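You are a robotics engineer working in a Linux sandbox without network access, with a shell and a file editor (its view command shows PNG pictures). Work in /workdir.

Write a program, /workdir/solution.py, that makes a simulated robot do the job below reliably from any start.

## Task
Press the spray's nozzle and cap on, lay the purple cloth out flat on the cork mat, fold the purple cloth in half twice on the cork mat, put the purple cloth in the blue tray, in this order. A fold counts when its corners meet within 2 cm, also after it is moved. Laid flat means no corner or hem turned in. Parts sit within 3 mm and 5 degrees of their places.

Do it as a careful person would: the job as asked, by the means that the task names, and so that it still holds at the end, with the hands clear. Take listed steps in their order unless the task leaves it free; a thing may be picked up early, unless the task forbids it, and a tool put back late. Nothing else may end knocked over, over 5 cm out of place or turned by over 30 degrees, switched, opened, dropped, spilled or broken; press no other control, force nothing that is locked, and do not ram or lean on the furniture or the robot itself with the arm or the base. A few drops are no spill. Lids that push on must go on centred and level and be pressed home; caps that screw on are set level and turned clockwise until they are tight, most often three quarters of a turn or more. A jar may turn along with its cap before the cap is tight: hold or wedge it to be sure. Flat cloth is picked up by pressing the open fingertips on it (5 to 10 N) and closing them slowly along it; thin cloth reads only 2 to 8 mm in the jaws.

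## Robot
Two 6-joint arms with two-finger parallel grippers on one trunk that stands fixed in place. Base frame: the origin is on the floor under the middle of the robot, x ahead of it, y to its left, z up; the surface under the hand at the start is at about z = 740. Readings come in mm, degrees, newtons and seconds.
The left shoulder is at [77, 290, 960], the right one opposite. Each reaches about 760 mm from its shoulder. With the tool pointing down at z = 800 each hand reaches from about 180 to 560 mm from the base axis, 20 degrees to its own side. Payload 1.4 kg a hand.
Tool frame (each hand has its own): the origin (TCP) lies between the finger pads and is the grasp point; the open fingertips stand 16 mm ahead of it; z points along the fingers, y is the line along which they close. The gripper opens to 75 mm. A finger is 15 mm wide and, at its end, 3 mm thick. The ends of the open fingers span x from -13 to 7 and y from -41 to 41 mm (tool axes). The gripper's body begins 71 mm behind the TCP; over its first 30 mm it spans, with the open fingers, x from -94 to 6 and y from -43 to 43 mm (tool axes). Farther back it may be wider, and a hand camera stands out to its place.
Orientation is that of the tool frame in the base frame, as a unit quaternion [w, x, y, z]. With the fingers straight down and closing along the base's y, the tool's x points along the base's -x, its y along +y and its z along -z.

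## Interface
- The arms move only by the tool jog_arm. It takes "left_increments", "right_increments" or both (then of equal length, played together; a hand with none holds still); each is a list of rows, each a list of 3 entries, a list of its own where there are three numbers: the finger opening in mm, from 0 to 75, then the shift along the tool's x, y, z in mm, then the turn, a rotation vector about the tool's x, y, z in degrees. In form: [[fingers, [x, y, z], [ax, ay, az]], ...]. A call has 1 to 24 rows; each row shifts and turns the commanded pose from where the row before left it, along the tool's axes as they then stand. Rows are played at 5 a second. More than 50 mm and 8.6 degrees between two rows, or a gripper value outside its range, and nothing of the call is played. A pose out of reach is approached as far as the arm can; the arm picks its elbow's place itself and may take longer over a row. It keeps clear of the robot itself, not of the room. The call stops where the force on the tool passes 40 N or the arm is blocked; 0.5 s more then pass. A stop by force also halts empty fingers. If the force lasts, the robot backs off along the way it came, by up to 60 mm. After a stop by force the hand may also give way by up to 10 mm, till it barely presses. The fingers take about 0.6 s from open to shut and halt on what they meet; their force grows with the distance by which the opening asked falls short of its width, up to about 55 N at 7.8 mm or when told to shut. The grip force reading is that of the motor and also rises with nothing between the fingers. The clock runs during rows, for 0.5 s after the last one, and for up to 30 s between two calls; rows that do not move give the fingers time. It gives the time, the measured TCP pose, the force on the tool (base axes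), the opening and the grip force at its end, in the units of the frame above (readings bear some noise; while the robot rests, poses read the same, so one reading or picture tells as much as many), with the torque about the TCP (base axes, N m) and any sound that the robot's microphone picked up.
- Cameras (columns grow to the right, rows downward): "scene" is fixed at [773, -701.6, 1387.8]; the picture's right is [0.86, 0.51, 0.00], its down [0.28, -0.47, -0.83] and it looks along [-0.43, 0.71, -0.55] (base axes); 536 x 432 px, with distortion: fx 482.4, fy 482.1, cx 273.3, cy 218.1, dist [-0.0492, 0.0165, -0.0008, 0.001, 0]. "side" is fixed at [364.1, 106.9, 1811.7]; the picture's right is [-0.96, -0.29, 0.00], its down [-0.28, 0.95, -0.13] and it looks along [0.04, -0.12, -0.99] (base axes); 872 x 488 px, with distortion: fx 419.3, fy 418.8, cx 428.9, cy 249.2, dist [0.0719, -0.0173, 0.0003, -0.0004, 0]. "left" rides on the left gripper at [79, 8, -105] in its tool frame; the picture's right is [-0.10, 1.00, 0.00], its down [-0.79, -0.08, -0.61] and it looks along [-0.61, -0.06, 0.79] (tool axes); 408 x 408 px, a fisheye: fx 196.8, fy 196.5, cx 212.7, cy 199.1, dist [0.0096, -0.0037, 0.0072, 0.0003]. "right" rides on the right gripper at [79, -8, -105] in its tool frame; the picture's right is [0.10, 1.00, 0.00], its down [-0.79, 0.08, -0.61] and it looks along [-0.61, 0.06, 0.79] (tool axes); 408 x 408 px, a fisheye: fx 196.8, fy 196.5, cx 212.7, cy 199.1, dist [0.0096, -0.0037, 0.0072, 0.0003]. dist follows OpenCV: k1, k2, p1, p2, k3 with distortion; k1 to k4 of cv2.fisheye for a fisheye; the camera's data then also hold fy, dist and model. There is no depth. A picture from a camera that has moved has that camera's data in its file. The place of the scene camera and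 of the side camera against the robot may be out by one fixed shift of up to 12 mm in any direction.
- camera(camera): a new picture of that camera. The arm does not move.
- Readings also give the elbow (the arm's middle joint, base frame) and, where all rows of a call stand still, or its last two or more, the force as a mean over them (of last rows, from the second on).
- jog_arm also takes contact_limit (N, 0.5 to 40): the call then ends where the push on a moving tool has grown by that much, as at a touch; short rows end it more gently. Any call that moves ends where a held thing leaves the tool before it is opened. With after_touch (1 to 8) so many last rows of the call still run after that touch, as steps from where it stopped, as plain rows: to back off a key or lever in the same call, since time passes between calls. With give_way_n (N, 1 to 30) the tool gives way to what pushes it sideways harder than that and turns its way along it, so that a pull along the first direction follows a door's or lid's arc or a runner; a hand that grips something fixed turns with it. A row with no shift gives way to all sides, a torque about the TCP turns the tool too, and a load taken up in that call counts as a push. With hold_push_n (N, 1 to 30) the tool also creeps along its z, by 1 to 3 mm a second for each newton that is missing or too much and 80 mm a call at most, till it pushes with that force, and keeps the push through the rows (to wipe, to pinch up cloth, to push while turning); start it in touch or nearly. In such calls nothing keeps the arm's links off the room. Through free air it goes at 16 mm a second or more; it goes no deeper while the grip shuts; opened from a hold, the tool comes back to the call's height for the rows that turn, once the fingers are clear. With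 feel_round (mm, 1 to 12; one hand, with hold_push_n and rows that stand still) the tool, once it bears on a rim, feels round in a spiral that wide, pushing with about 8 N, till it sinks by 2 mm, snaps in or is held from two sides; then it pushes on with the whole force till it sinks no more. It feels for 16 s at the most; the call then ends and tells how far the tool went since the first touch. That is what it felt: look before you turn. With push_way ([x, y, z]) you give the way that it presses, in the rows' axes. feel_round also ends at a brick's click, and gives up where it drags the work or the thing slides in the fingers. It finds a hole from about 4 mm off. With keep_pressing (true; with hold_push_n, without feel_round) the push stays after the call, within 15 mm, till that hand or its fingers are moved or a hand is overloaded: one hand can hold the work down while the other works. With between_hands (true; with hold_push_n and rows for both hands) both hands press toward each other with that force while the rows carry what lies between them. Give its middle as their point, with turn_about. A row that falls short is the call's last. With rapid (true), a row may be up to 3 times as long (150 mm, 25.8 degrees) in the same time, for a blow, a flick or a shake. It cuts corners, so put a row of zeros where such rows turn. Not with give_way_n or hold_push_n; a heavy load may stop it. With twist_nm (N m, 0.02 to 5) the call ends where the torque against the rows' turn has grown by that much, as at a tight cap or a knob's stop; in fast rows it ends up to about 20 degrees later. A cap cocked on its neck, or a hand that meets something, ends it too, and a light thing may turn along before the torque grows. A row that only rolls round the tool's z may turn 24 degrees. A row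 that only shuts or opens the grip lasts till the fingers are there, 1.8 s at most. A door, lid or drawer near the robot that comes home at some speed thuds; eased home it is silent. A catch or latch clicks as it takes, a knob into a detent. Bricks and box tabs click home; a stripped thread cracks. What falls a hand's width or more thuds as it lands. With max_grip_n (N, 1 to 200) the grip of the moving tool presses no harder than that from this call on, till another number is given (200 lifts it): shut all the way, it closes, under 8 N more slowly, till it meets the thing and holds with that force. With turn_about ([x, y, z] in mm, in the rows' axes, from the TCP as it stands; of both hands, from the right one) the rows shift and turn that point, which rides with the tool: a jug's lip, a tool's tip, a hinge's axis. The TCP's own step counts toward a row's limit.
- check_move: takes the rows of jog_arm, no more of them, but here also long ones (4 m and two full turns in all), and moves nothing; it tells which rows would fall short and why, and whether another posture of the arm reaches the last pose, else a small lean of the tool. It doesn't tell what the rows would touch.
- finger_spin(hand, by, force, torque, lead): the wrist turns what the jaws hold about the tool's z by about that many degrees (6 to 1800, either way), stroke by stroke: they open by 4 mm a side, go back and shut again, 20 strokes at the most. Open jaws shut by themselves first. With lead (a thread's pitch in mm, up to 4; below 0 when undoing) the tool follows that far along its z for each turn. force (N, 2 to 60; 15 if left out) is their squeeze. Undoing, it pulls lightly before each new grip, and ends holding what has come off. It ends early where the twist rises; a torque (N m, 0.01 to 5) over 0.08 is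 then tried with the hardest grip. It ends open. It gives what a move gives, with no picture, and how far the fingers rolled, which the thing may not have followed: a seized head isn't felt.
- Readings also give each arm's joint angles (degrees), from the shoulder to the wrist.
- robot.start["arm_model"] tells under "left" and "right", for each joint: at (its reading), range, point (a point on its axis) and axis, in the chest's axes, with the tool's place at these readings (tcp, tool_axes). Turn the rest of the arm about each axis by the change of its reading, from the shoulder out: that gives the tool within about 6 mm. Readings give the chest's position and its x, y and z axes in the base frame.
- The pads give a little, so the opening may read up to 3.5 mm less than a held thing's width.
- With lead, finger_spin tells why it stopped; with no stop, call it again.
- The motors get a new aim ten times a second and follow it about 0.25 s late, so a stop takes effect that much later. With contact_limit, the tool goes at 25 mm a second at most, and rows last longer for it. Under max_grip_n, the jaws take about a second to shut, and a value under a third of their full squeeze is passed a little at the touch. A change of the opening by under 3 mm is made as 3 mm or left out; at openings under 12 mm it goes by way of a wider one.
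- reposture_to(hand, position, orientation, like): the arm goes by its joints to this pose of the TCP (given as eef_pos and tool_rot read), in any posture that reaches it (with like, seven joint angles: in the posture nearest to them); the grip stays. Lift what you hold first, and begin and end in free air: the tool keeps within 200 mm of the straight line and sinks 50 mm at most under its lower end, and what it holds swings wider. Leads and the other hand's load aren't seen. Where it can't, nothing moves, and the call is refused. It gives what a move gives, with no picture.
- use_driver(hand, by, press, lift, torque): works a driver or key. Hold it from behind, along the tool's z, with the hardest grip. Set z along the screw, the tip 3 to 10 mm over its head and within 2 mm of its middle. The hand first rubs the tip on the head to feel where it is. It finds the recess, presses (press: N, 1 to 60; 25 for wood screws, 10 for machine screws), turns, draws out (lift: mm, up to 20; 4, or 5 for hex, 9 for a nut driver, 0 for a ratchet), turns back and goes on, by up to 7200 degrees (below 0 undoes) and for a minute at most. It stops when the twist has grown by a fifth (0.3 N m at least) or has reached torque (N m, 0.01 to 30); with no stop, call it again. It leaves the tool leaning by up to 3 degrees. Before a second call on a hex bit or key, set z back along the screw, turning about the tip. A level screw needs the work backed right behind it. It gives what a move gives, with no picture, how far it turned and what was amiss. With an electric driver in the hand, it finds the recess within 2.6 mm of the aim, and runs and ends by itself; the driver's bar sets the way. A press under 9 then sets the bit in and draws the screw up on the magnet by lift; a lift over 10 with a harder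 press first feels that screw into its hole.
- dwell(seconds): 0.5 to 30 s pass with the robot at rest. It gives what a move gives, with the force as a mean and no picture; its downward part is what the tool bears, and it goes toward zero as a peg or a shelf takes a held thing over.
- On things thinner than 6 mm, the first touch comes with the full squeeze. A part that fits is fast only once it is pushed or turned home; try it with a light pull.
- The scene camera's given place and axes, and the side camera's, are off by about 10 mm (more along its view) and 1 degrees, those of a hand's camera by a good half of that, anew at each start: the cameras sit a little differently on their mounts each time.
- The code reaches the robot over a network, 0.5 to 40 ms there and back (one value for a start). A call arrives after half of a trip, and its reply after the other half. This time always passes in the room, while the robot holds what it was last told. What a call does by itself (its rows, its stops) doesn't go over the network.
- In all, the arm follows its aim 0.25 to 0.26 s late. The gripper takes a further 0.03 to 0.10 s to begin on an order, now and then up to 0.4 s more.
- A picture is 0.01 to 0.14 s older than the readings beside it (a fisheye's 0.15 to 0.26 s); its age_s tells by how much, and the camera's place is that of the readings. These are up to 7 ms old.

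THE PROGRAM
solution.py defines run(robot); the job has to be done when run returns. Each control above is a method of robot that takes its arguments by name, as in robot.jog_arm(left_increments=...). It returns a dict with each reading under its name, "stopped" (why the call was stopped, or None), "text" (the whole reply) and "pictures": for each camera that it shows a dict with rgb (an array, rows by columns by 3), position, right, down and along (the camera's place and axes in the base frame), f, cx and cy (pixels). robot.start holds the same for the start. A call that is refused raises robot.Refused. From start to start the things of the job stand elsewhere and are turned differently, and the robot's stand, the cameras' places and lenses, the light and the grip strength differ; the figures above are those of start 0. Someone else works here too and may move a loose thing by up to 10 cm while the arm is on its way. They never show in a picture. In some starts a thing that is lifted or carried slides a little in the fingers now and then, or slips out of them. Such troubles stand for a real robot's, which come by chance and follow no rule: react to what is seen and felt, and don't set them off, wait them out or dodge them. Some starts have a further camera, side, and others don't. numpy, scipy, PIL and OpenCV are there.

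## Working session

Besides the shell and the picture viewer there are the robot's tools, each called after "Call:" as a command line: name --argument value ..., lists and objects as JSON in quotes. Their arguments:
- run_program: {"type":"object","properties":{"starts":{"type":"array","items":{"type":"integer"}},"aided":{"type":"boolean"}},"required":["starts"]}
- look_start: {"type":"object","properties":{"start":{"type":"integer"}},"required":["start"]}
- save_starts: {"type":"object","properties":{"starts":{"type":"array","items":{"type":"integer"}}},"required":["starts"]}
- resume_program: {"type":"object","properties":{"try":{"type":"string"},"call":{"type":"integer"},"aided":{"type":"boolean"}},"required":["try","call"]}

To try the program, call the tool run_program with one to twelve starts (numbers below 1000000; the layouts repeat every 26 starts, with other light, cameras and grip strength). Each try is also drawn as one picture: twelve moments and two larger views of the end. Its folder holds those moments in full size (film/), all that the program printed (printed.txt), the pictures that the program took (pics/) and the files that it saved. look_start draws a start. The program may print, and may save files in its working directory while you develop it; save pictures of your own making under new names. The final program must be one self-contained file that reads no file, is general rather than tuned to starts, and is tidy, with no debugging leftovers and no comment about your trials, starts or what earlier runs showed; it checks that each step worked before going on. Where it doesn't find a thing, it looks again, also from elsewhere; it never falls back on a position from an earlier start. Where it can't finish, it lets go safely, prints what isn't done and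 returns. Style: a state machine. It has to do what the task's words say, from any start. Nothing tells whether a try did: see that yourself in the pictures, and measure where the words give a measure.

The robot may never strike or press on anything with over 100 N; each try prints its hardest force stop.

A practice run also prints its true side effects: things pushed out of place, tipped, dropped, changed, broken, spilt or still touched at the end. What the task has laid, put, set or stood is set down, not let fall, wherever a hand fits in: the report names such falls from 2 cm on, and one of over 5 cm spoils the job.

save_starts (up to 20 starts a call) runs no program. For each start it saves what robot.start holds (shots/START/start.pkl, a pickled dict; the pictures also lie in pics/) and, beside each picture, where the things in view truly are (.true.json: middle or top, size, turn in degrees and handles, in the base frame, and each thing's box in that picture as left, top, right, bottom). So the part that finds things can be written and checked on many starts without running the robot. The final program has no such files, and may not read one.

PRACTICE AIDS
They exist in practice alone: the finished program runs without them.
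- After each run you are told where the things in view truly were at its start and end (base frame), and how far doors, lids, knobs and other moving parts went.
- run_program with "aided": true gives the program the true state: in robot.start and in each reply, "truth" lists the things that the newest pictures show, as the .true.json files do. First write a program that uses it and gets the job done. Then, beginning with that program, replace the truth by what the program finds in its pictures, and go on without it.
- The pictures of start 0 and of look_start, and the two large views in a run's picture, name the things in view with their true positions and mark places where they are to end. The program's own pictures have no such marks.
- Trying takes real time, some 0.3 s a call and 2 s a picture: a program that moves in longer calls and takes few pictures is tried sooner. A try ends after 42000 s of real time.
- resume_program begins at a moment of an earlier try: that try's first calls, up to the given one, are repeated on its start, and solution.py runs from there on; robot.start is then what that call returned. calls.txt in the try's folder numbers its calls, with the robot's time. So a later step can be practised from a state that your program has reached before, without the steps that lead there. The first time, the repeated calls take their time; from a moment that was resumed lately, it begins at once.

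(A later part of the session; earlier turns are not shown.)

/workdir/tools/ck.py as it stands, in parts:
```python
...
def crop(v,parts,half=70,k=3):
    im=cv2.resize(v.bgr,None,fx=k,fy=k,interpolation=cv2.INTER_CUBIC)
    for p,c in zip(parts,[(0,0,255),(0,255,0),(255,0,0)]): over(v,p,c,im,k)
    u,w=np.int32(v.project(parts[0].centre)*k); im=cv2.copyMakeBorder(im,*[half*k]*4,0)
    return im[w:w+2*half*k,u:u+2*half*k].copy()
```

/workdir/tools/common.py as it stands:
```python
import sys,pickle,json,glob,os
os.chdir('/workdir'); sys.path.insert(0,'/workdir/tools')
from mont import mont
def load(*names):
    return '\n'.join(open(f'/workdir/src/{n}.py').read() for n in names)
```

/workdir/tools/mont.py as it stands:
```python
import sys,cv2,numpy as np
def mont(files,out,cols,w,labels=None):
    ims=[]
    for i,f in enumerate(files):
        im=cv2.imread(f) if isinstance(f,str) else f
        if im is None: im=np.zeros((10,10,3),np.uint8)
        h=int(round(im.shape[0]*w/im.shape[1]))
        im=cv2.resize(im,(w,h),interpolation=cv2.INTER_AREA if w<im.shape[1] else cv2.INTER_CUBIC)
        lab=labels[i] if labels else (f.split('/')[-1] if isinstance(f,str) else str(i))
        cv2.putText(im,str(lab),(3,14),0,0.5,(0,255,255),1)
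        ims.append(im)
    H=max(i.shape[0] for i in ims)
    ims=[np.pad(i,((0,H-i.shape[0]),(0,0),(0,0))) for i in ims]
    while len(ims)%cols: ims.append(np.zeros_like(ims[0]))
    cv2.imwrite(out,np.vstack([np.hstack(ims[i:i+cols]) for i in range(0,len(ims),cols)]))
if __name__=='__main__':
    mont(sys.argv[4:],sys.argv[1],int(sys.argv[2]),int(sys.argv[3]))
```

```bash
cd /workdir && cat src/kin.py; sed -n 1,223p src/calib.py
```

```text
import time

import cv2
import numpy as np
from scipy import ndimage
from scipy.optimize import least_squares
from scipy.spatial.transform import Rotation

# ---------------------------------------------------------------- geometry

UP = np.array([0.0, 0.0, 1.0])
TOOL_DOWN = np.diag([-1.0, 1.0, -1.0])


def vec(*values):
    return np.array(values, float)


def norm(v):
    return np.linalg.norm(v, axis=-1)


def unit(v):
    return np.asarray(v, float) / np.maximum(norm(v), 1e-9)[..., None]


def wrap(degrees):
    return (degrees + 180.0) % 360.0 - 180.0


def rot(axis, degrees):
    """Rotation matrices about the x, y or z axis (0, 1, 2)."""
    angle = np.radians(degrees)
    m = np.zeros(np.shape(angle) + (3, 3))
    i, j = (axis + 1) % 3, (axis + 2) % 3
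    m[..., axis, axis] = 1.0
    m[..., i, i] = m[..., j, j] = np.cos(angle)
    m[..., j, i] = np.sin(angle)
    m[..., i, j] = -m[..., j, i]
    return m


def from_rotvec(degrees):
    return Rotation.from_rotvec(np.array(degrees, float), degrees=True).as_matrix()


def to_rotvec(matrix):
    return Rotation.from_matrix(matrix).as_rotvec(degrees=True)


def apply(matrix, v):
    return (matrix @ np.asarray(v, float)[..., None])[..., 0]


def heading(v):
    return np.degrees(np.arctan2(v[..., 1], v[..., 0]))


def along(degrees):
    angle = np.radians(degrees)
    return np.stack([np.cos(angle), np.sin(angle), np.zeros_like(angle)], -1)


def at_height(point, z):
    return vec(point[0], point[1], z)


def tool_axes(yaw, tilt, lean=0.0):
    """The tool pointing down, tilted forward toward the heading yaw; the jaws close across it."""
    return rot(2, yaw) @ rot(0, lean) @ rot(1, -np.asarray(tilt, float)) @ TOOL_DOWN


class Kinematics:
    """Closed-form model of one arm; joints are yaw, shoulder, elbow, wrist pitch, yaw, roll."""

    SHOULDER_OUT, UPPER, FORE, FORE_UP, WRIST = 20.0, 264.0, 245.0, 60.0, 74.0
    TCP = vec(44.0, 0.0, 166.3)

    def __init__(self, model, chest):
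        self.base = vec(model["point"][0][0], model["point"][0][1], chest[2])
        self.sign = -np.sign(model["axis"][0][2])
        self.limits = np.delete(np.array(model["range"], float), 2, axis=0)

    def chain(self, q):
        """Shoulder, elbow, two wrist points, TCP and the tool's axes."""
        q = np.moveaxis(q, -1, 0)
        turn = rot(2, -self.sign * q[0])
        shoulder = self.base + turn[..., 0] * self.SHOULDER_OUT
        elbow = shoulder + (turn @ rot(1, q[1]))[..., 2] * self.UPPER
        wrist = elbow + turn @ rot(1, q[1] + q[2] - 90.0) @ vec(self.FORE, 0.0, self.FORE_UP)
        frame = turn @ rot(1, q[1] + q[2] + q[3] - 180.0)
        hand = wrist - frame[..., 2] * self.WRIST
        axes = frame @ rot(0, self.sign * (q[4] - 90.0)) @ rot(2, self.sign * q[5]) @ TOOL_DOWN
        return shoulder, elbow, wrist, hand, hand + axes @ self.TCP, axes

    def forward(self, q):
        return self.chain(q)[4:]

    def inverse(self, point, axes):
        """Joint angles for poses; where the arm is too short, it is left nearly straight."""
        hand = point - axes @ self.TCP - self.base
        yaw = heading(hand)
        local = rot(2, -yaw) @ axes @ TOOL_DOWN
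        side = -np.degrees(np.arcsin(np.clip(local[..., 1, 2], -1.0, 1.0)))
        pitch = np.arctan2(local[..., 0, 2], local[..., 2, 2])
        roll = np.degrees(np.arctan2(local[..., 1, 0], local[..., 1, 1]))
        r = norm(hand[..., :2]) - self.SHOULDER_OUT + self.WRIST * np.sin(pitch)
        z = hand[..., 2] + self.WRIST * np.cos(pitch)
        fore = np.hypot(self.FORE, self.FORE_UP)
        bend = np.arccos(np.clip((r * r + z * z - self.UPPER ** 2 - fore ** 2) / (2 * self.UPPER * fore), -1, 0.9925))
        shoulder = np.degrees(np.arctan2(r, z) - np.arctan2(fore * np.sin(bend), self.UPPER + fore * np.cos(bend)))
        elbow = np.degrees(bend + np.arctan2(self.FORE_UP, self.FORE))
        return np.stack([-self.sign * yaw, shoulder, elbow, wrap(np.degrees(pitch) + 180.0 - shoulder - elbow),
                         90.0 + self.sign * side, self.sign * roll], -1)

    def margin(self, q):
        """Degrees left to the nearest joint limit or to a straight elbow."""
        ends = np.minimum(q - self.limits[:, 0], self.limits[:, 1] - q).min(-1)
        return np.minimum(ends, (q[..., 2] - 26.0) / 2.0)

    def deflection(self, q, softness):
        """The tool's shift and turn for each newton that pushes its fingertips up."""
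        points, axes = self.forward(np.vstack([q, q + 0.01 * np.eye(6)]))
        twists = np.hstack([points[1:] - points[0], to_rotvec(axes[1:] @ axes[0].T)]) / 0.01
        tips = points[:, 2] + 14.0 * axes[:, 2, 2]
        return (softness * np.degrees(tips[1:] - tips[0]) / 10.0) @ twists

    def load(self, q):
        """Rough gravity torque (N m) on the three pitch joints and the wrist's yaw joint."""
        shoulder, elbow, wrist, hand, _, axes = self.chain(q)
        masses = [(1.4, (shoulder + elbow) / 2), (1.0, (elbow + wrist) / 2), (0.8, (wrist + hand) / 2),
                  (0.7, hand + axes[..., 2] * 60.0)]
        out = along(-self.sign * q[..., 0])
        across = np.cross(out, UP) * self.sign
        levers = [(shoulder, out), (elbow, out), (wrist, out), (hand, across)]
        return np.stack([sum(m * ((p - pivot) * way).sum(-1) for m, p in masses[i:]) * 0.0098
                         for i, (pivot, way) in enumerate(levers)], -1)


# ---------------------------------------------------------------- calibration on the cork mat

TABLE_Z, MAT_Z = 740.0, 743.0
MAT_HALF = vec(180.0, 190.0)
OPEN = 75.0
FINGER_TIP = vec(4.7, 1.7, 15.2)


def balanced(rgb):
    """The picture as floats, scaled so that the grey bench and walls read about 1 in each colour."""
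    image = cv2.GaussianBlur(rgb.astype(np.float32), (0, 0), 0.6)
    pixels = image[::3, ::3].reshape(-1, 3)
    top = pixels.max(1)
    grey = pixels[(pixels.min(1) > 0.72 * top) & (top > 0.45 * np.percentile(top, 97))]
    return image / np.maximum(np.median(grey if len(grey) > 50 else pixels, axis=0), 1.0)


def blobs(mask, smallest):
    """The connected parts of a mask, largest first."""
    count, labels, stats, _ = cv2.connectedComponentsWithStats(mask.astype(np.uint8))
    order = 1 + np.argsort(-stats[1:, 4])
    return [labels == i for i in order if stats[i, 4] >= smallest]


def outline(mask, image, reach=4.0):
    """Points on a mask's border, their outward normals and the image's profile across it."""
    contours = cv2.findContours(mask.astype(np.uint8), cv2.RETR_EXTERNAL, cv2.CHAIN_APPROX_NONE)[0]
    points = np.vstack([c[:, 0] for c in contours])
    rows, columns = np.gradient(cv2.GaussianBlur(mask.astype(np.float32), (0, 0), 1.5))
    normals = -unit(np.stack([columns, rows], -1)[points[:, 1], points[:, 0]])
    grid = (points[:, None] + normals[:, None] * np.linspace(-reach, reach, 17)[:, None]).astype(np.float32)
    return points, normals, cv2.remap(image, grid[..., 0], grid[..., 1], cv2.INTER_LINEAR)


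def crossing(profile, reach=4.0):
    """Where each profile passes from its inner to its outer level, in pixels from its middle."""
    inner, outer = profile[:, :2].mean(1, keepdims=True), profile[:, -2:].mean(1, keepdims=True)
    share = np.clip((profile - outer) / (inner - outer + 1e-9), -0.2, 1.2)
    return (share[:, 1:] + share[:, :-1]).mean(1) * reach - reach


def mat_edges(view):
    """Pixels where cork meets the bare bench."""
    red, green, blue = np.moveaxis(view.image, -1, 0)
    total = red + green + blue + 0.2
    parts = blobs((red - blue > 0.15 * total) & (green - blue > 0.04 * total) & (red - green > 0.06 * total), 300)
    if not parts:
        return np.zeros((0, 2))
    points, normals, profile = outline(np.any(parts, axis=0), view.image)
    inner, outer = profile[:, :2].mean(1), profile[:, -2:].mean(1)
    bench = (outer[:, 2] > 1.6 * inner[:, 2]) & (outer[:, 1] > 1.05 * inner[:, 1]) & (outer.min(1) > 0.75 * outer.max(1))
    edges = points + normals * crossing(profile[..., 2])[:, None]
    return edges[bench][::2]


class Mat:
    """The cork mat. Its first estimate fixes the frame that both arms and all cameras are fitted to."""

    def __init__(self, centre, yaw):
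        self.centre = at_height(centre, MAT_Z)
        self.axes = rot(2, yaw)

    @classmethod
    def find(cls, views):
        points = [view.on_plane(mat_edges(view), MAT_Z)[:, :2] for view in views]
        points = np.vstack(points)
        points = points[(points[:, 0] > 100.0) & (norm(points) < 1200.0)]
        if len(points) < 100:
            return None
        middle = np.percentile(points, [3, 97], axis=0).mean(0)

        def misfit(x):
            return (np.abs((points - x[:2]) @ rot(2, x[2])[:2, :2]) - MAT_HALF).max(1)

        fits = [least_squares(misfit, [*middle, yaw], loss="cauchy", f_scale=15.0) for yaw in (-30.0, 0.0, 30.0)]
        best = min(fits, key=lambda fit: fit.cost)
        if np.median(np.abs(best.fun)) > 25.0:
            return None
        return cls(best.x[:2], (best.x[2] + 45.0) % 90.0 - 45.0)

    def local(self, points):
        return ((points - self.centre) @ self.axes)[..., :2]

    def ground(self, point):
        return MAT_Z if (np.abs(self.local(point)) < MAT_HALF).all() else TABLE_Z

    def near(self, point):
        """Whether a point lies on the part of the bench where the spray's parts can be."""
        return bool((np.abs(self.local(point) - [80.0, -150.0]) < [310.0, 350.0]).all())

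    def edge_misfit(self, rays, origin, axes):
        """The angle by which each ray misses the mat's nearest edge."""
        origin, rays = (origin - self.centre) @ self.axes, rays @ axes.T @ self.axes
        hits = (origin + rays * (-origin[2] / np.minimum(rays[:, 2:], -0.01)))[:, :2]
        across = (np.abs(hits) - MAT_HALF).argmax(1)
        side = np.sign(hits[np.arange(len(hits)), across])
        out = side * MAT_HALF[across] - origin[across]
        down = np.where(out * side < 0, TABLE_Z - MAT_Z, 0.0) - origin[2]
        miss = rays[np.arange(len(rays)), across] * down - rays[:, 2] * out
        return miss / np.hypot(out, down), np.abs(hits).min(1) < MAT_HALF[0] - 15.0

    def locate(self, view, spread):
        """Move a view to where the mat's edges say it is, within spread (degrees, mm) of its place.

        Returns the information matrix of the edges alone, or None if they don't fit."""
        rays = view.local_rays(mat_edges(view))
        if len(rays) < 40:
            return None
        prior = np.repeat(spread, 3)

        def misfit(x, rays):
            return self.edge_misfit(rays, view.origin + x[3:], from_rotvec(x[:3]) @ view.axes)[0] * view.focal[0]

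        x = np.zeros(6)
        for scale in (8.0, 2.5, 0.8, 0.3):
            for _ in range(6):
                miss = misfit(x, rays)
                slope = np.column_stack([(misfit(x + d, rays) - miss) / 1e-3 for d in np.eye(6) * 1e-3])
                straight = self.edge_misfit(rays, view.origin + x[3:], from_rotvec(x[:3]) @ view.axes)[1]
                weight = straight * (np.abs(slope).max(1) < 50.0) / (scale ** 2 + miss ** 2) / 4.0
                information = slope.T @ (slope * weight[:, None])
                x -= np.linalg.solve(information + np.diag(prior ** -2.0), slope.T @ (weight * miss) + x / prior ** 2)
        if np.mean(np.abs(misfit(x, rays)) < 0.8) < 0.6 or np.abs(x / prior).max() > 6.0:
            return None
        view.origin, view.axes = view.origin + x[3:], from_rotvec(x[:3]) @ view.axes
        return information


def finger_tips(view, expected):
    """Pixels of the two dark fingertips near where they are expected, or None."""
    found = []
    for u, v in np.round(expected).astype(int):
        patch = cv2.resize(view.image[v - 30:v + 40, u - 30:u + 30, 0], None, fx=4, fy=4, interpolation=cv2.INTER_CUBIC)
        parts = [part for part in blobs(patch < 0.7 * np.median(patch[:40]), 2000) if part[-1].any()]
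        if not parts or parts[0][:12].any():
            return None
        top = parts[0].any(1).argmax()
        middle = int(np.flatnonzero(parts[0][top]).mean())
        if not 30 < middle < 210 or top > 230:
            return None
        window = patch[top - 12:top + 24, middle - 24:middle + 24]
        behind = window[:4]
        if behind.min() < 0.8 * behind.max():
            return None
        dark = window < (behind.mean() + np.percentile(window[16:], 10)) / 2
        first = dark.any(1).argmax()
        column = np.nonzero(dark[first:first + 6])[1].mean()
        found.append([u - 30 + (middle - 24 + column + 0.5) / 4 - 0.5, v - 30 + (top - 12 + first) / 4 - 0.5])
    return np.array(found)


class TrueArm:
    """Maps joint readings to the hand's true pose, fitted to what the hand's camera sees.

    Unknowns: joint zeros, give under load, the base's turn and place, the camera's turn and place."""

    USUAL = vec(0, 0, 0, 0, 0, 0, .04, .05, .5, .7, 0, -.7, 0, 0, 0, 0, 0, 0, 0, 0, 0, 0)
    SPREAD = vec(2, 1.5, 1.5, 3, 2, 3, .04, .06, .3, .4, .7, .7, 3, 20, 20, 8, .5, .5, .5, 6, 6, 7)
    PLAY = np.repeat([0.15, 0.8], 3)

    def __init__(self, kinematics, mount):
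        self.kin, self.mount = kinematics, mount
        self.x = self.USUAL.copy()
        self.poses, self.tips = [], []

    def _give(self, q, x):
        return x[..., :6] + np.pad(x[..., 6:10] * self.kin.load(q), [(0, 0)] * (q.ndim - 1) + [(1, 1)])

    def tool(self, q, x=None):
        x = self.x if x is None else x
        point, axes = self.kin.forward(q + self._give(q, x))
        turn = from_rotvec(x[10:13])
        return (point - self.kin.base) @ turn.T + self.kin.base + x[13:16], turn @ axes

    def joints(self, point, axes):
        """The readings at which the tool truly has this pose."""
        turn = from_rotvec(self.x[10:13])
        true = self.kin.inverse((point - self.kin.base - self.x[13:16]) @ turn + self.kin.base, turn.T @ axes)
        return true - self._give(true - self.x[:6], self.x)

    def camera_mount(self, x=None):
        x = self.x if x is None else x
        return self.mount[0] + x[19:22], from_rotvec(x[16:19]) @ self.mount[1]

    def camera(self, q, x=None):
        point, axes = self.tool(q, x)
        origin, turn = self.camera_mount(x)
        return point + axes @ origin, axes @ turn

    def tip_points(self, width, x=None):
        """The fingertips in the camera's axes."""
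        origin, turn = self.camera_mount(x)
        tips = FINGER_TIP * [[1, -1, 1], [1, 1, 1]] + np.multiply.outer(width, [[0, -0.5, 0], [0, 0.5, 0]])
        return (tips - origin) @ turn

    def learn(self, view, q, width, mat):
        """Refit the model with what a view of the hand's camera shows."""
        view.origin, view.axes = self.camera(q)
        tips = finger_tips(view, view.pixels(self.tip_points(width))) if width > OPEN - 0.5 else None
        if tips is not None:
            self.tips.append(view.local_rays(tips))
        information = mat.locate(view, (3.0, 15.0) if len(self.poses) < 6 else (0.6, 3.0))
        if information is not None:
            blurred = np.linalg.inv(np.linalg.inv(information + 1e-6 * np.eye(6)) + np.diag(self.PLAY ** 2))
            self.poses.append((q, view.origin, view.axes, np.linalg.cholesky(blurred).T))
            self.fit()

    def fit(self):
        q, origins, axes, weights = (np.array(column) for column in zip(*self.poses))

        def misfit(scaled):
            x = self.USUAL + scaled * self.SPREAD
            origin, turn = self.camera(q, x)
            error = np.hstack([to_rotvec(turn @ axes.transpose(0, 2, 1)), origin - origins])
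            parts = [apply(weights, error).ravel(), scaled]
            if self.tips:
                parts.append((unit(self.tip_points(OPEN, x)) - np.median(self.tips, axis=0)).ravel() / 0.001)
            return np.concatenate(parts)

        start = (self.x - self.USUAL) / self.SPREAD
        self.x = self.USUAL + least_squares(misfit, start, loss="soft_l1", f_scale=2.0, max_nfev=8).x * self.SPREAD
```

```bash
cd /workdir && cat src/spray.py; cat tools/fake.py tools/brief.sh tools/tops.py; ls runs | tail -30
```

```text
# ---------------------------------------------------------------- handling the spray's parts

HOLD = vec(2.0, 0.0, 9.0)
FINE_YAWS, FINE_TILTS = (grid.ravel() for grid in np.meshgrid(np.arange(-180.0, 180.0, 5.0), np.arange(-50.0, 58.0, 2.5)))
FINE = tool_axes(FINE_YAWS, FINE_TILTS)


def outward(arm, point):
    return heading(point - arm.kin.base)


def clash(posts, points, clear):
    """Whether points come near a post."""
    hit = np.zeros(points.shape[:-1], bool)
    for place, radius, top in posts.values():
        hit |= (norm((points - place)[..., :2]) < radius + clear) & (points[..., 2] < top + 3.0)
    return hit


def peek(arm, point, yaw, distance=170.0):
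    """A close view of a point, as near as may be along a heading, past the bottle."""
    origin = arm.model.camera_mount()[0]
    options = []
    for more in (0.0, 50.0, 110.0, 180.0):
        points = point - POSTURES @ (origin + (distance + more) * vec(-0.36, 0.0, 0.93))
        cost = np.abs(wrap(YAWS - yaw)) + np.abs(TILTS - 25.0) + 0.25 * more + strain(arm, points, POSTURES, (0.0, -25.0))
        sight = point + (points + POSTURES @ origin - point) * np.linspace(0.1, 0.9, 9)[:, None, None]
        for place, radius, top in arm.rig.posts.values():
            if norm((place - point)[:2]) > radius:
                cost += 150.0 * ((norm((sight - place)[..., :2]) < radius + 16.0) & (sight[..., 2] < top + 10.0)).any(0)
        cost += 1000.0 * ((points[:, 2] - lowest_tip(POSTURES) < 820.0) | clash(arm.rig.posts, points - UP * 50.0, 35.0))
        options.append((cost.min(), points[cost.argmin()], POSTURES[cost.argmin()]))
    cost, *pose = min(options, key=lambda option: option[0])
    if cost > 1000.0:
        raise Failed("the hand cannot get a close view")
    glide(arm.rig, {arm: pose})
    return arm.look()


def close_in(arm, part, goal, axes, opening=None):
    """Come straight down to a pose that goes with a part, placing the part against the hand on the way."""
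    glide(arm.rig, {arm: (goal() + UP * 70.0, axes)}, None if opening is None else {arm: [opening]})
    for height in (70.0, 30.0, 0.0):
        if height < 70.0:
            arm.move(goal() + UP * height, axes, step=15.0)
        view = arm.look()
        view.origin, view.axes = arm.model.camera(arm.q)
        steep = unit(view.origin - part.centre)[2] > 0.55 or height == 70.0
        part.fit([view], (2.5, 1.0, 0.3, 0.1), np.eye(3)[:2] if steep else [axes[:, 1], UP])
        log('      close', part.name, part.centre, round(part.agreement(view), 2), steep)
        if part.agreement(view) < part.enough - 0.25:
            raise Failed(f"the {part.name} is not where it was seen")
    return view


def across_sight(arm, part, view):
    """Two directions across a view's line of sight to a part."""
    return [arm.axes[:, 1], np.cross(arm.axes[:, 1], unit(part.centre - view.origin))]


def grasp_poses(arm, part, axes):
    """Poses that straddle a part, and what each costs. At the end of the arm's reach they take its near end."""
    tip = at_height(part.centre, part.centre[2] - part.height + (part.hold if part.upright else 3.0))
    others = {name: post for name, post in arm.rig.posts.items() if name != part.name}
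    middle = tip_pose(tip, axes, HOLD)[0]
    points = np.array([middle, middle + 2.0 * UP - along(outward(arm, tip)) * (3.0 if part.upright else 0.3 * part.length)])
    cost = strain(arm, points, np.array([axes, axes]), (0.0, 30.0), -2.0, others) + [[0.0], [120.0]]
    cost += 3.0 * np.maximum(np.degrees(np.arcsin(axes[:, 2, 0])) - 30.0, 0.0)
    for side in (-1.0, 1.0):
        for spot in (vec(3.0, side * (part.radius + 10.0), 14.0), vec(-3.0, side * (part.radius + 14.0), -5.0)):
            cost += 300.0 * clash(others, points + axes @ spot, 8.0)
    return points[cost.argmin(0), np.arange(len(axes))], cost.min(0)


def grasp(arm, part, axes):
    """Close the fingers on a part and lift it. The arm then knows the part's place in the tool's frame."""
    def goal():
        return grasp_poses(arm, part, axes[None])[0][0]

    endwise = abs(part.axis @ axes[:, 1])
    opening = 2.0 * part.radius + 16.0 + (part.length - part.radius) * endwise
    close_in(arm, part, lambda: goal() + UP * (part.height + 14.0), axes, opening)
    del arm.rig.posts[part.name]
    height = arm.sink(goal(), axes, 4.0, 3.0)[1]
    view = arm.glimpse()
    part.fit([view], (0.4, 0.1), across_sight(arm, part, view))
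    log('   grasp', part.centre, round(part.agreement(view), 2), arm.point - goal())
    if height > goal()[2] + 7.0 or part.agreement(view) < 0.25:
        raise Failed(f"the fingers did not come down round the {part.name}")
    arm.fingers(0.0, 4, max_grip_n=part.grip)
    view = arm.glimpse()
    if abs(arm.width + 1.5 - (part.length if endwise > 0.7 else 2.0 * part.radius)) > 4.0:
        raise Failed(f"the fingers missed the {part.name}")
    part.centre = part.centre + ((arm.point - part.centre) @ arm.axes[:, 1]) * arm.axes[:, 1]
    part.fit([view], (0.3, 0.1), across_sight(arm, part, view)[1:])
    arm.held = type(part)(arm.axes.T @ (part.centre - arm.point), arm.axes.T @ part.axis)
    arm.held.clear = part.agreement(view)
    log('   closed', arm.width, round(part.agreement(view), 2), arm.held.centre)
    arm.shift(UP * 60.0, step=15.0)


def follow_slide(arm, view):
    """Note how far the held part has slid down in the fingers. Returns whether it still sits straight in them."""
    held = arm.held
    if arm.width < 2.0 * held.radius - 5.0:
        arm.held = None
        raise Failed(f"the {held.name} slipped out of the fingers")
    part = type(held)(arm.point + arm.axes @ held.centre, arm.axes @ held.axis).fit([view], (1.5, 0.5, 0.1), [UP])
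    log('      slid', arm.axes.T @ (part.centre - arm.point) - held.centre, round(part.agreement(view), 2))
    held.centre = arm.axes.T @ (part.centre - arm.point)
    return part.agreement(view) > 0.6 * held.clear


def free_spot(rig, part):
    """A handy spot for a part on the mat's right half, clear of the other parts."""
    others = {name: post for name, post in rig.posts.items() if name != part.name}
    spots = rig.mat.centre + np.array([(x, y, 0.0) for x in np.arange(-140.0, 141.0, 20.0) for y in np.arange(-150.0, 1.0, 25.0)])
    return spots[(norm(spots[:, :2] - [390.0, -160.0]) + 500.0 * clash(others, spots, 110.0)
                  + 500.0 * clash(others, spots, 50.0)).argmin()]


def set_down(arm, spot, axes):
    """Put the held part on a spot of the bench and draw the hand up."""
    height = type(arm.held)(spot, axes @ arm.held.axis).height
    over_bottle(arm, spot)
    glide(arm.rig, {arm: (spot + UP * (height + 45.0) - axes @ arm.held.centre, axes)})
    follow_slide(arm, arm.glimpse())
    goal = spot + UP * height - axes @ arm.held.centre
    arm.move(goal + UP * 14.0, axes, step=12.0)
    arm.sink(goal - UP * 8.0, axes, 3.0, 2.0)
    let_go(arm)


def put_aside(arm):
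    """Stand the held part on a free spot, the same way up as it is held. Returns the spot."""
    spot, turns = free_spot(arm.rig, arm.held), np.arange(-180.0, 180.0, 10.0)
    axes = rot(2, turns) @ arm.axes
    points = spot + UP * arm.held.length / 2 - axes @ arm.held.centre
    set_down(arm, spot, axes[(strain(arm, points, axes, (0.0, 50.0)) + 0.1 * np.abs(turns)).argmin()])
    return spot


def let_go(arm):
    arm.play([arm.pose] * 3, np.linspace(arm.width, min(arm.width + 20.0, OPEN), 4)[1:])
    arm.held = None
    arm.shift(UP * 50.0, step=12.0)


def turn_over(arm, part):
    """Take a part to a free spot and stand it on its open end, or else lay it so that it can be stood up next."""
    spot = free_spot(arm.rig, part)
    points, costs = grasp_poses(arm, part, FINE)
    askew = np.degrees(np.arcsin(np.abs(FINE[:, :, 1] @ part.axis).clip(0.0, 1.0)))
    costs = costs + np.minimum(askew, 110.0 - askew) * 4.0
    point = spot + UP * (part.length / 2 + 2.0)
    places = strain(arm, np.tile(point, (len(FINE), 1)), FINE, (0.0, 50.0))
    picks, puts = np.argsort(costs)[:300], np.flatnonzero(places < 1000.0)
    after = np.einsum("pij,gj->gpi", FINE[puts], part.axis @ FINE[picks])
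    standing = np.degrees(np.arccos(np.clip(-after[..., 2], -1.0, 1.0))) * 15.0 + 2000.0 * (askew[picks, None] > 8.0)
    lying = 400.0 + np.abs(after[..., 2]) * 2000.0 + np.abs(wrap(heading(after) - outward(arm, spot)))
    total = costs[picks, None] + places[puts] + np.minimum(standing, lying)
    pick, put = np.unravel_index(total.argmin(), total.shape)
    log('   turn', part.name, yt(FINE[picks[pick]]), yt(FINE[puts[put]]), total.min(), costs[picks[pick]], after[pick, put])
    if costs[picks[pick]] > 1000.0:
        raise Failed(f"the {part.name} is out of reach")
    grasp(arm, part, FINE[picks[pick]])
    set_down(arm, spot, FINE[puts[put]])
    return type(part)(spot + UP * 15.0, after[pick, put])


def over_bottle(arm, goal):
    """Lift the hand over the bottle's height if the bottle is near its way."""
    way = arm.point + np.linspace(0.0, 1.0, 20)[:, None] * at_height(goal - arm.point, 0.0)
    if clash(arm.rig.posts, way - UP * 50.0, 70.0).any():
        arm.move(at_height(arm.aimed[0], 925.0), step=20.0)


def pressing_costs(arm, bottle, height, axes):
    """Costs of postures for pushing down on the bottle with the fingertips at a height over its foot.

    The push should pass near the wrist's soft joints, the elbow be well bent and the camera see the label."""
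    points = tip_pose(bottle.foot + UP * height, axes, HOLD)[0]
    cost = strain(arm, points, axes, (0.0, 45.0), posts={"bottle": (bottle.centre, 22.0, bottle.foot[2] + 90.0)})
    _, _, wrist, hand = arm.kin.chain(arm.kin.inverse(points, axes))[:4]
    out = along(outward(arm, hand))
    cost += 0.5 * np.hypot(((points - wrist) * out).sum(-1), ((points - hand) * np.cross(UP, out)).sum(-1))
    cost += 2.0 * np.maximum(50.0 - arm.model.joints(points + UP * 25.0, axes)[:, 2], 0.0)
    cost += 2.0 * np.maximum(np.abs(wrap(heading(axes[:, :, 0]) - heading(bottle.front))) - 140.0, 0.0)
    return cost + 1000.0 * (axes[:, 2, 0] > 0.0)


def push_on(arm, bottle):
    """Centre the held part over the bottle and push it home, trying spots round about. Returns whether it went on."""
    def over(height):
        return bottle.foot + UP * (height + held.length / 2) - axes @ held.centre

    held = arm.held
    upright = np.abs(FINE @ held.axis + UP).max(1)
    axes = FINE[(pressing_costs(arm, bottle, held.seat + held.hold, FINE) + 3000.0 * upright).argmin()]
    axes = from_rotvec(np.degrees(np.cross(UP, axes @ held.axis))) @ axes
    log('   push', yt(axes), heading(bottle.front))
    over_bottle(arm, bottle.centre)
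    view = close_in(arm, bottle, lambda: over(held.entry + 18.0), axes)
    ahead, clear, way = unit(np.cross(axes[:, 1], UP)), bottle.agreement(view), 0.0
    for nudge in (0.0, 2.0, 3.5, -1.8, -3.5, 1.0):
        if not follow_slide(arm, view):
            return False
        goal = over(held.seat - 6.0) + ahead * nudge * way
        misalign(arm, held, bottle)
        _, touch, snapped = arm.sink(goal, axes, 3.5, 2.5)
        log('   touched', touch - over(held.entry)[2])
        # A touch that comes early means that the bottle is nearer to the camera than it seemed.
        way = way or np.sign(over(held.entry + 1.5)[2] - touch)
        if not snapped:
            push, height, snapped = arm.sink(goal, axes, 18.0, 2.0, onward=True)
        if not snapped and push > 14.0 and height < max(touch - 1.5, over(held.guided)[2]):
            push, height, snapped = arm.sink(goal, axes, 29.0, 2.0, onward=True)
        log('   pushed', nudge * way, arm.force[2], arm.point[2] - touch, arm.point[2] - over(held.seat)[2], snapped)
        st('pushed', held.name, 'bottle')
        if snapped:
            return True
        arm.play([arm.pose])
        arm.shift(UP * 16.0, step=6.0)
        if Bottle(bottle.centre + UP * 6.0).fit([arm.glimpse()], (2.5, 0.8), [UP]).centre[2] > bottle.centre[2] + 7.0:
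            log('   hangs')
            arm.sink(goal, axes, 30.0, 2.0)
            return True
        arm.move(over(held.entry + 24.0), axes, step=8.0)
        arm.sink(over(held.entry + 16.0), axes, 4.0, 3.0)
        view = arm.glimpse()
        if bottle.fit([view], (1.0, 0.3, 0.1)).agreement(view) < 0.5 * clear:
            raise Failed("the bottle has moved")
    return False


def press_home(arm, bottle, kind):
    """Press on a part that sits too high on the bottle with the shut fingertips."""
    def over(height):
        return tip_pose(bottle.foot + UP * (height + kind.length), axes, vec(4.0, 0.0, 15.0))[0]

    axes = FINE[pressing_costs(arm, bottle, kind.seat + kind.length, FINE).argmin()]
    close_in(arm, bottle, lambda: over(kind.entry + 16.0), axes, 0.0)
    arm.sink(over(kind.seat - 6.0), axes, 32.0, 2.0)
    arm.play([arm.pose])
    arm.shift(UP * 50.0, step=12.0)
# kinematic stand-in robot with a flat painted cloth, for catching code errors and unreachable plans
exec(open('/workdir/tools/ck.py').read())
class Fake:
    class Refused(Exception): pass
    def __init__(s,n,poly):
        s.start=pickle.load(open(f'/workdir/shots/{n}/start.pkl','rb')); s.start.pop('truth',None)
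        import json
        s.mat=np.array([t for t in json.load(open(f'/workdir/shots/{n}/pics/000_scene.true.json'))['things'] if 'cork' in t['name']][0]['top'])
        s.poly=poly; s.t=0; s.kin={};s.pose={};s.mount={};s.w={}; s.bad=0
        for a in('left','right'):
            s.kin[a]=Kinematics(s.start['arm_model'][a],s.start['chest position'])
            s.pose[a]=s.kin[a].forward(np.delete(np.array(s.start[a+'_joint angles']),2)); v=_View(s.start['pictures'][a])
            p,A=s.pose[a]; s.mount[a]=A.T@(v.origin-p),A.T@v.axes; s.w[a]=75.
    def jog_arm(s,**k):
        for a in s.kin:
            for g,d,r in k.get(a+'_increments',[]):
                assert norm(np.array(d))<=50 and norm(np.array(r))<=8.6
                p,A=s.pose[a]; s.pose[a]=p+A@d,A@from_rotvec(r); s.w[a]=max(g,2.5)
                m=s.kin[a].margin(s.kin[a].inverse(*s.pose[a]))
                if m<-2: print('   FAKE out of reach',a,s.pose[a][0],round(m,1))
            if 'hold_push_n' in k and a+'_increments' in k: s.pose[a]=tip_pose(at_height(tip_of(s.pose[a]),745),s.pose[a][1])
        s.t+=.5+.2*max(len(k.get(a+'_increments',[])) for a in s.kin)
        r=dict(t=s.t,stopped=None,text='')
        for a in s.kin:
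            r.update({a+'_joint angles':np.insert(s.kin[a].inverse(*s.pose[a]),2,0),a+'_eef_pos':s.pose[a][0],a+'_grip_width':s.w[a],a+'_ft_force':[0,0,0]})
        return r
    def camera(s,camera):
        pic=dict(s.start['pictures'][camera])
        if camera in s.kin:
            p,A=s.pose[camera]; R=A@s.mount[camera][1]; pic.update(position=p+A@s.mount[camera][0],right=R[:,0],down=R[:,1],along=R[:,2])
        v=_View(pic); h,w=v.image.shape[:2]; P=v.on_plane(np.stack(np.meshgrid(np.arange(0,w,.5)-.25,np.arange(0,h,.5)-.25),-1),743)[...,:2]-s.mat[:2]
        im=np.full(P.shape[:2]+(3,),190,np.uint8); im[(np.abs(P)<MAT_HALF).all(-1)]=(170,122,78)
        for poly,col in ((np.array([[85,220],[305,220],[305,440],[85,440]]),(60,110,180)),(np.array(s.poly),(150,110,195))):
            M=np.zeros((1600,1600),np.uint8); cv2.fillPoly(M,[np.int32(poly[:,::-1]+800)],1); I=np.clip(np.round(P+800),0,1599).astype(int); im[M[I[...,0],I[...,1]]>0]=col
        pic['rgb']=cv2.resize(im,(w,h),interpolation=cv2.INTER_AREA); return dict(pictures={camera:pic})
def make(n,poly):
    f=Fake(n,poly); W[0]=w=Wrap(f); job=Job(w); w.rig=job.rig; job.loose=[]
    job.rig.mat=Mat(f.mat,0.)
    for a in job.rig.arms: a.model.x[:]=0; a.model.learn=lambda *k:None
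    glide(job.rig,{a:home(a) for a in job.rig.arms})
    return f,job
def step(state):
    t=time.process_time()
    try: nxt=state()
    except Failed as e: print('FAILED',state.__name__,e); return None
    print('>>',state.__name__,'->',nxt and nxt.__name__,'cpu',round(time.process_time()-t,1)); return nxt
os.chdir('/tmp')
#!/bin/bash
# usage: brief.sh RUN regex [maxlines]
for d in /workdir/runs/$1*; do echo "== $(basename $d)"; grep -E "$2" $d/dev.txt | sed -e 's/  */ /g; s/np.float64//g' | cut -c1-${W:-150} | head -${3:-40}; done
# usage: tops.py RUN cols width [glob] : one row of top views for each start of the run
from common import *
import numpy as np
cols=int(sys.argv[2]); fs=[];lab=[]
for run in sorted(glob.glob('runs/'+sys.argv[1]+'*'),key=lambda r:int(r.split('start')[1])):
    f=sorted(glob.glob(run+'/'+(sys.argv[4] if len(sys.argv)>4 else 'top_*.png')))
    if os.environ.get('SEL'): f=eval('f'+os.environ['SEL'])
    l=[run.split('start')[1]+' '+x[-8:-4] for x in f]
    while len(f)%cols and not os.environ.get('PACK'): f.append(np.zeros((10,10,3),np.uint8));l.append('')
    fs+=f;lab+=l
mont(fs,'view/t.png',cols,int(sys.argv[3]),lab)
019_start2
019_start7
020_start0
021_start0
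022_start0
022_start19
023_start12
023_start17
023_start2
023_start23
023_start6
023_start7
024_start11
024_start17
024_start2
024_start22
024_start23
024_start7
025_start10
025_start14
025_start2
025_start22
025_start7
025_start8
026_start0
026_start1
026_start2
026_start22
026_start3
026_start4
```

```bash
cd /workdir && python3 tools/tops.py 026 8 230 && ls view | head -40; cat shots/0/pics/*side.true.json 2>/dev/null | head -c 3000
```

```text
a.png
b.png
summ.txt
t.png
{"time_s": 0.0, "things": [{"name": "screen spray bottle", "centre": [486.0, -245.0, 797.0], "size": [42.0, 42.0, 113.0], "yaw": -74.0, "tilt": 0, "foot_top_z": [740.0, 853.0], "box": [414, 143, 431, 171]}, {"name": "black spray nozzle", "centre": [389.0, -268.0, 748.0], "size": [14.0, 14.0, 16.0], "yaw": 77.0, "tilt": 0, "foot_top_z": [740.0, 756.0], "box": [458, 161, 464, 168]}, {"name": "teal spray cap", "centre": [341.0, -250.0, 753.0], "size": [26.0, 26.0, 36.0], "yaw": 71.0, "tilt": 90, "foot_top_z": [740.0, 766.0], "box": [469, 167, 485, 184]}, {"name": "purple cloth", "centre": [371.0, 322.0, 759.0], "corners": [[265.0, 312.0, 750.0], [336.0, 253.0, 767.0], [451.0, 321.0, 743.0], [381.0, 419.0, 741.0]], "top_z": 801.0, "own_corners": [[451.0, 321.0, 743.0], [423.0, 248.0, 741.0], [302.0, 335.0, 741.0], [381.0, 419.0, 741.0]], "lies_open": 0.24, "box": [369, 356, 445, 436]}, {"name": "cork mat", "top": [438.0, -20.0, 743.0], "size": [370.0, 350.0], "yaw": -90.0}, {"name": "blue tray", "top": [633.0, 310.0, 744.0], "size": [212.0, 212.0], "yaw": -90.0}, {"name": "new display", "centre": [391.0, -406.0, 755.0], "size": [40.0, 33.0, 4.0], "yaw": -90.0, "tilt": 0, "foot_top_z": [753.0, 757.0], "box": [467, 104, 483, 123]}, {"name": "cracked display", "centre": [458.0, -557.0, 775.0], "size": [40.0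, 33.0, 4.0], "yaw": -90.0, "tilt": 0, "foot_top_z": [773.0, 777.0], "box": [460, 41, 475, 57]}, {"name": "blue keypad cover", "centre": [458.0, -583.0, 777.0], "size": [112.0, 47.0, 7.0], "yaw": -90.0, "tilt": 0, "foot_top_z": [773.0, 780.0], "box": [456, 18, 484, 62]}, {"name": "small parts board", "centre": [463.0, -406.0, 746.0], "size": [116.0, 220.0, 13.0], "yaw": -90.0, "tilt": 0, "foot_top_z": [740.0, 753.0], "box": [402, 77, 494, 140]}, {"name": "red scrap tray", "centre": [463.0, -751.0, 752.0], "size": [95.0, 120.0, 24.0], "yaw": -90.0, "tilt": 0, "foot_top_z": [740.0, 764.0], "box": [460, 0, 504, 11]}]}
```

View /workdir/view/t.png

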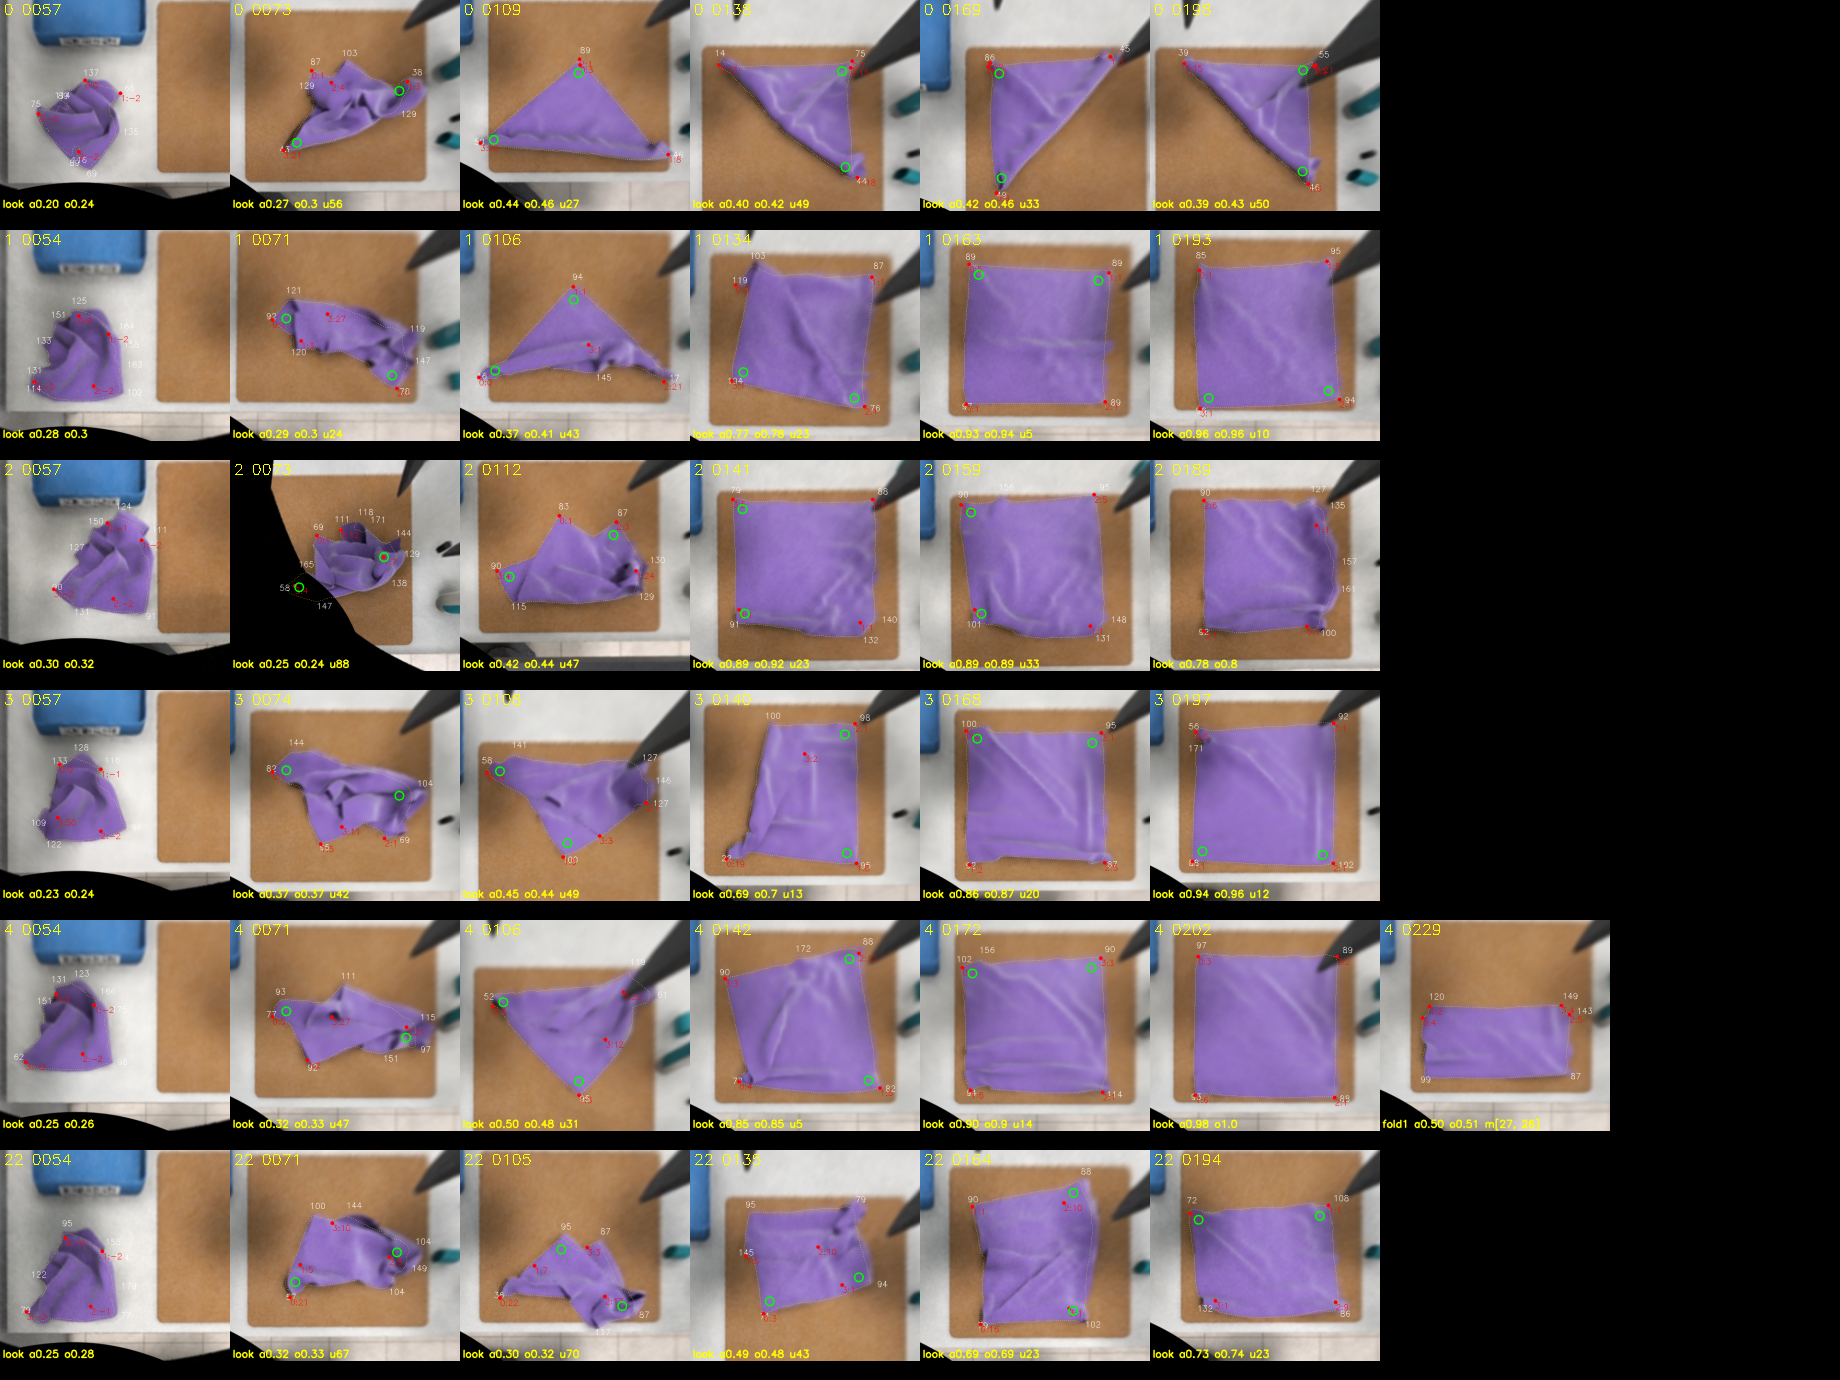

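```bash
cd /workdir && W=170 tools/brief.sh 026_start0 'pinch|STATE' 30; sed -n '/^\[203\]/,$p' runs/026_start4/dev.txt | cut -c1-200; ls runs/026_start4/pics | tail -22 | tr '\n' ' '; nproc; cat tools/common.py tools/ck.py
```

```text
== 026_start0
[0] STATE calibrate 0
[47] STATE look_at_cloth 56.1
[57] STATE fetch_cloth 63.8
[64] pinch [('l', [-7.3, 0.3, -1.0], 3.4, (8.16))]
[68] STATE look_at_cloth 90.1
[73] STATE spread_cloth 94.8
[82] pinch [('l', [0.6, 0.0, -0.2], 2.5, (6.4)), ('r', [-2.7, 8.4, 1.6], 6.7, (9.7))]
[104] STATE look_at_cloth 145.5
[109] STATE spread_cloth 150.6
[118] pinch [('l', [3.6, -1.5, 0.2], 2.3, (7.1)), ('r', [-7.7, 5.5, 2.4], 2.9, (7.0))]
[133] STATE look_at_cloth 192.4
[138] STATE spread_cloth 197.7
[147] pinch [('l', [1.3, -6.0, 0.7], 3.2, (4.3)), ('r', [9.6, 2.2, 0.6], 3.0, (11.1))]
[164] STATE look_at_cloth 244.7
[169] STATE spread_cloth 249.6
[178] pinch [('l', [4.0, 1.8, 1.1], 2.5, (10.4)), ('r', [-4.3, 10.3, 1.5], 3.8, (5.4))]
[193] STATE look_at_cloth 293.9
[198] STATE spread_cloth 298.6
[207] pinch [('l', [8.1, -0.7, 0.4], 7.8, (5.3)), ('r', [-0.4, 6.9, 1.6], 4.0, (7.3))]
[203] CHECKPOINT fold_first t 299.7 call 203
[203] STATE fold_first 299.7
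[207]    hover left (-90, 20) 0.0
[209]    hover right (89, 10) 0.0
[209]       halves left 147.5 146.5
[209]       halves right 148.5 144.5
[212]    pinch [('l', [2.3, -0.8, 0.3], 2.2, np.float64(6.39)), ('r', [-0.3, -3.0, 0.3], 2.3, np.float64(7.12))]
[214]       halves left 107.5 126.0
[216]       halves right 131.5 199.5
[216]    crease [-18.5, -68.0]
[219]    spy fold [[579, 102, 767], [575, 88, 744], [581, -202, 766], [601, -185, 750]]
[222]    spy fold [[509, 111, 747], [533, 95, 745], [516, -197, 748], [534, -180, 747]]
[229]    QUAD fold1 area 0.5 sides [145.3 302.6 148.7 299. ] gaps [ 6.2 15.9 12.8  5.6] wob 12.9
[229]    TRUE fold1 0.51 top 763.0 sides [ 28. 292.  26. 289.] z [4. 2. 5. 4.]
[229]    MISS1 lean 25.0 [[-24.0, 14.0, 2.0], [19.0, 18.0, -1.0]]
[230] CHECKPOINT fold_second t 336.3 call 230
[230] END {'finding the mat': 1, 'laying the cloth flat': 6}
222_scene.json 222_scene.png 227_left.json 227_left.png 229_right.json 229_right.png 235_left.json 235_left.png 237_right.json 237_right.png 242_left.json 242_left.png 244_right.json 244_right.png 248_scene.json 248_scene.png 251_scene.json 251_scene.png 256_left.json 256_left.png 258_right.json 258_right.png 2
import sys,pickle,json,glob,os
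os.chdir('/workdir'); sys.path.insert(0,'/workdir/tools')
from mont import mont
def load(*names):
    return '\n'.join(open(f'/workdir/src/{n}.py').read() for n in names)
from common import *
import os
_cwd=os.getcwd(); os.chdir('/tmp'); exec(open('/workdir/solution.py').read()); os.chdir(_cwd)
def log(*a): print(*[np.round(x,2) if isinstance(x,float) else x for x in a])
def ck(run,k=-1):
    fs=sorted(glob.glob(f'/workdir/runs/{run}/ck_*.pkl'),key=lambda f:float(f.split('ck_')[1][:-4]))
    s,n,MATTRUE[0],tr=pickle.load(open(fs[k],'rb')); rig,extra=_dec(s,{}); return rig,extra
def shots(run):
    d=pickle.load(open(glob.glob(f'/workdir/runs/{run}')[0]+'/shots.pkl','rb'));out=[]
    for s in d['shots']:
        v=_View(s['pic']);v.__dict__.update(s);v.bgr=np.ascontiguousarray(s['pic']['rgb'][...,::-1]);out.append(v)
    mat=Mat(d['mat'][0],0);mat.axes=d['mat'][1]
    return out,mat
def tru(v,mat,name,key='centre'):
    t=[t for n,t in v.truth.items() if name in n][0]
    return mat.centre+(np.array(t[key],float)-v.truth['cork mat']['top'])@mat.axes.T
def over(v,part,col,im,k=3):
    for p in v.project(part.contour(v)[0]): cv2.circle(im,tuple(np.int32((p+.5)*k)),1,col,-1)
def crop(v,parts,half=70,k=3):
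    im=cv2.resize(v.bgr,None,fx=k,fy=k,interpolation=cv2.INTER_CUBIC)
    for p,c in zip(parts,[(0,0,255),(0,255,0),(255,0,0)]): over(v,p,c,im,k)
    u,w=np.int32(v.project(parts[0].centre)*k); im=cv2.copyMakeBorder(im,*[half*k]*4,0)
    return im[w:w+2*half*k,u:u+2*half*k].copy()
```

```bash
cd /workdir && python3 -c "
from PIL import Image
d='runs/026_start4/pics/'
a=Image.open(d+'242_left.png').resize((816,816),Image.BICUBIC); b=Image.open(d+'248_scene.png'); print(b.size)
b=b.crop((230,90,470,330)).resize((816,816),Image.BICUBIC)
o=Image.new('RGB',(1632,816)); o.paste(a,(0,0)); o.paste(b,(816,0)); o.save('view/a.png')"
```

```text
(536, 432)
```

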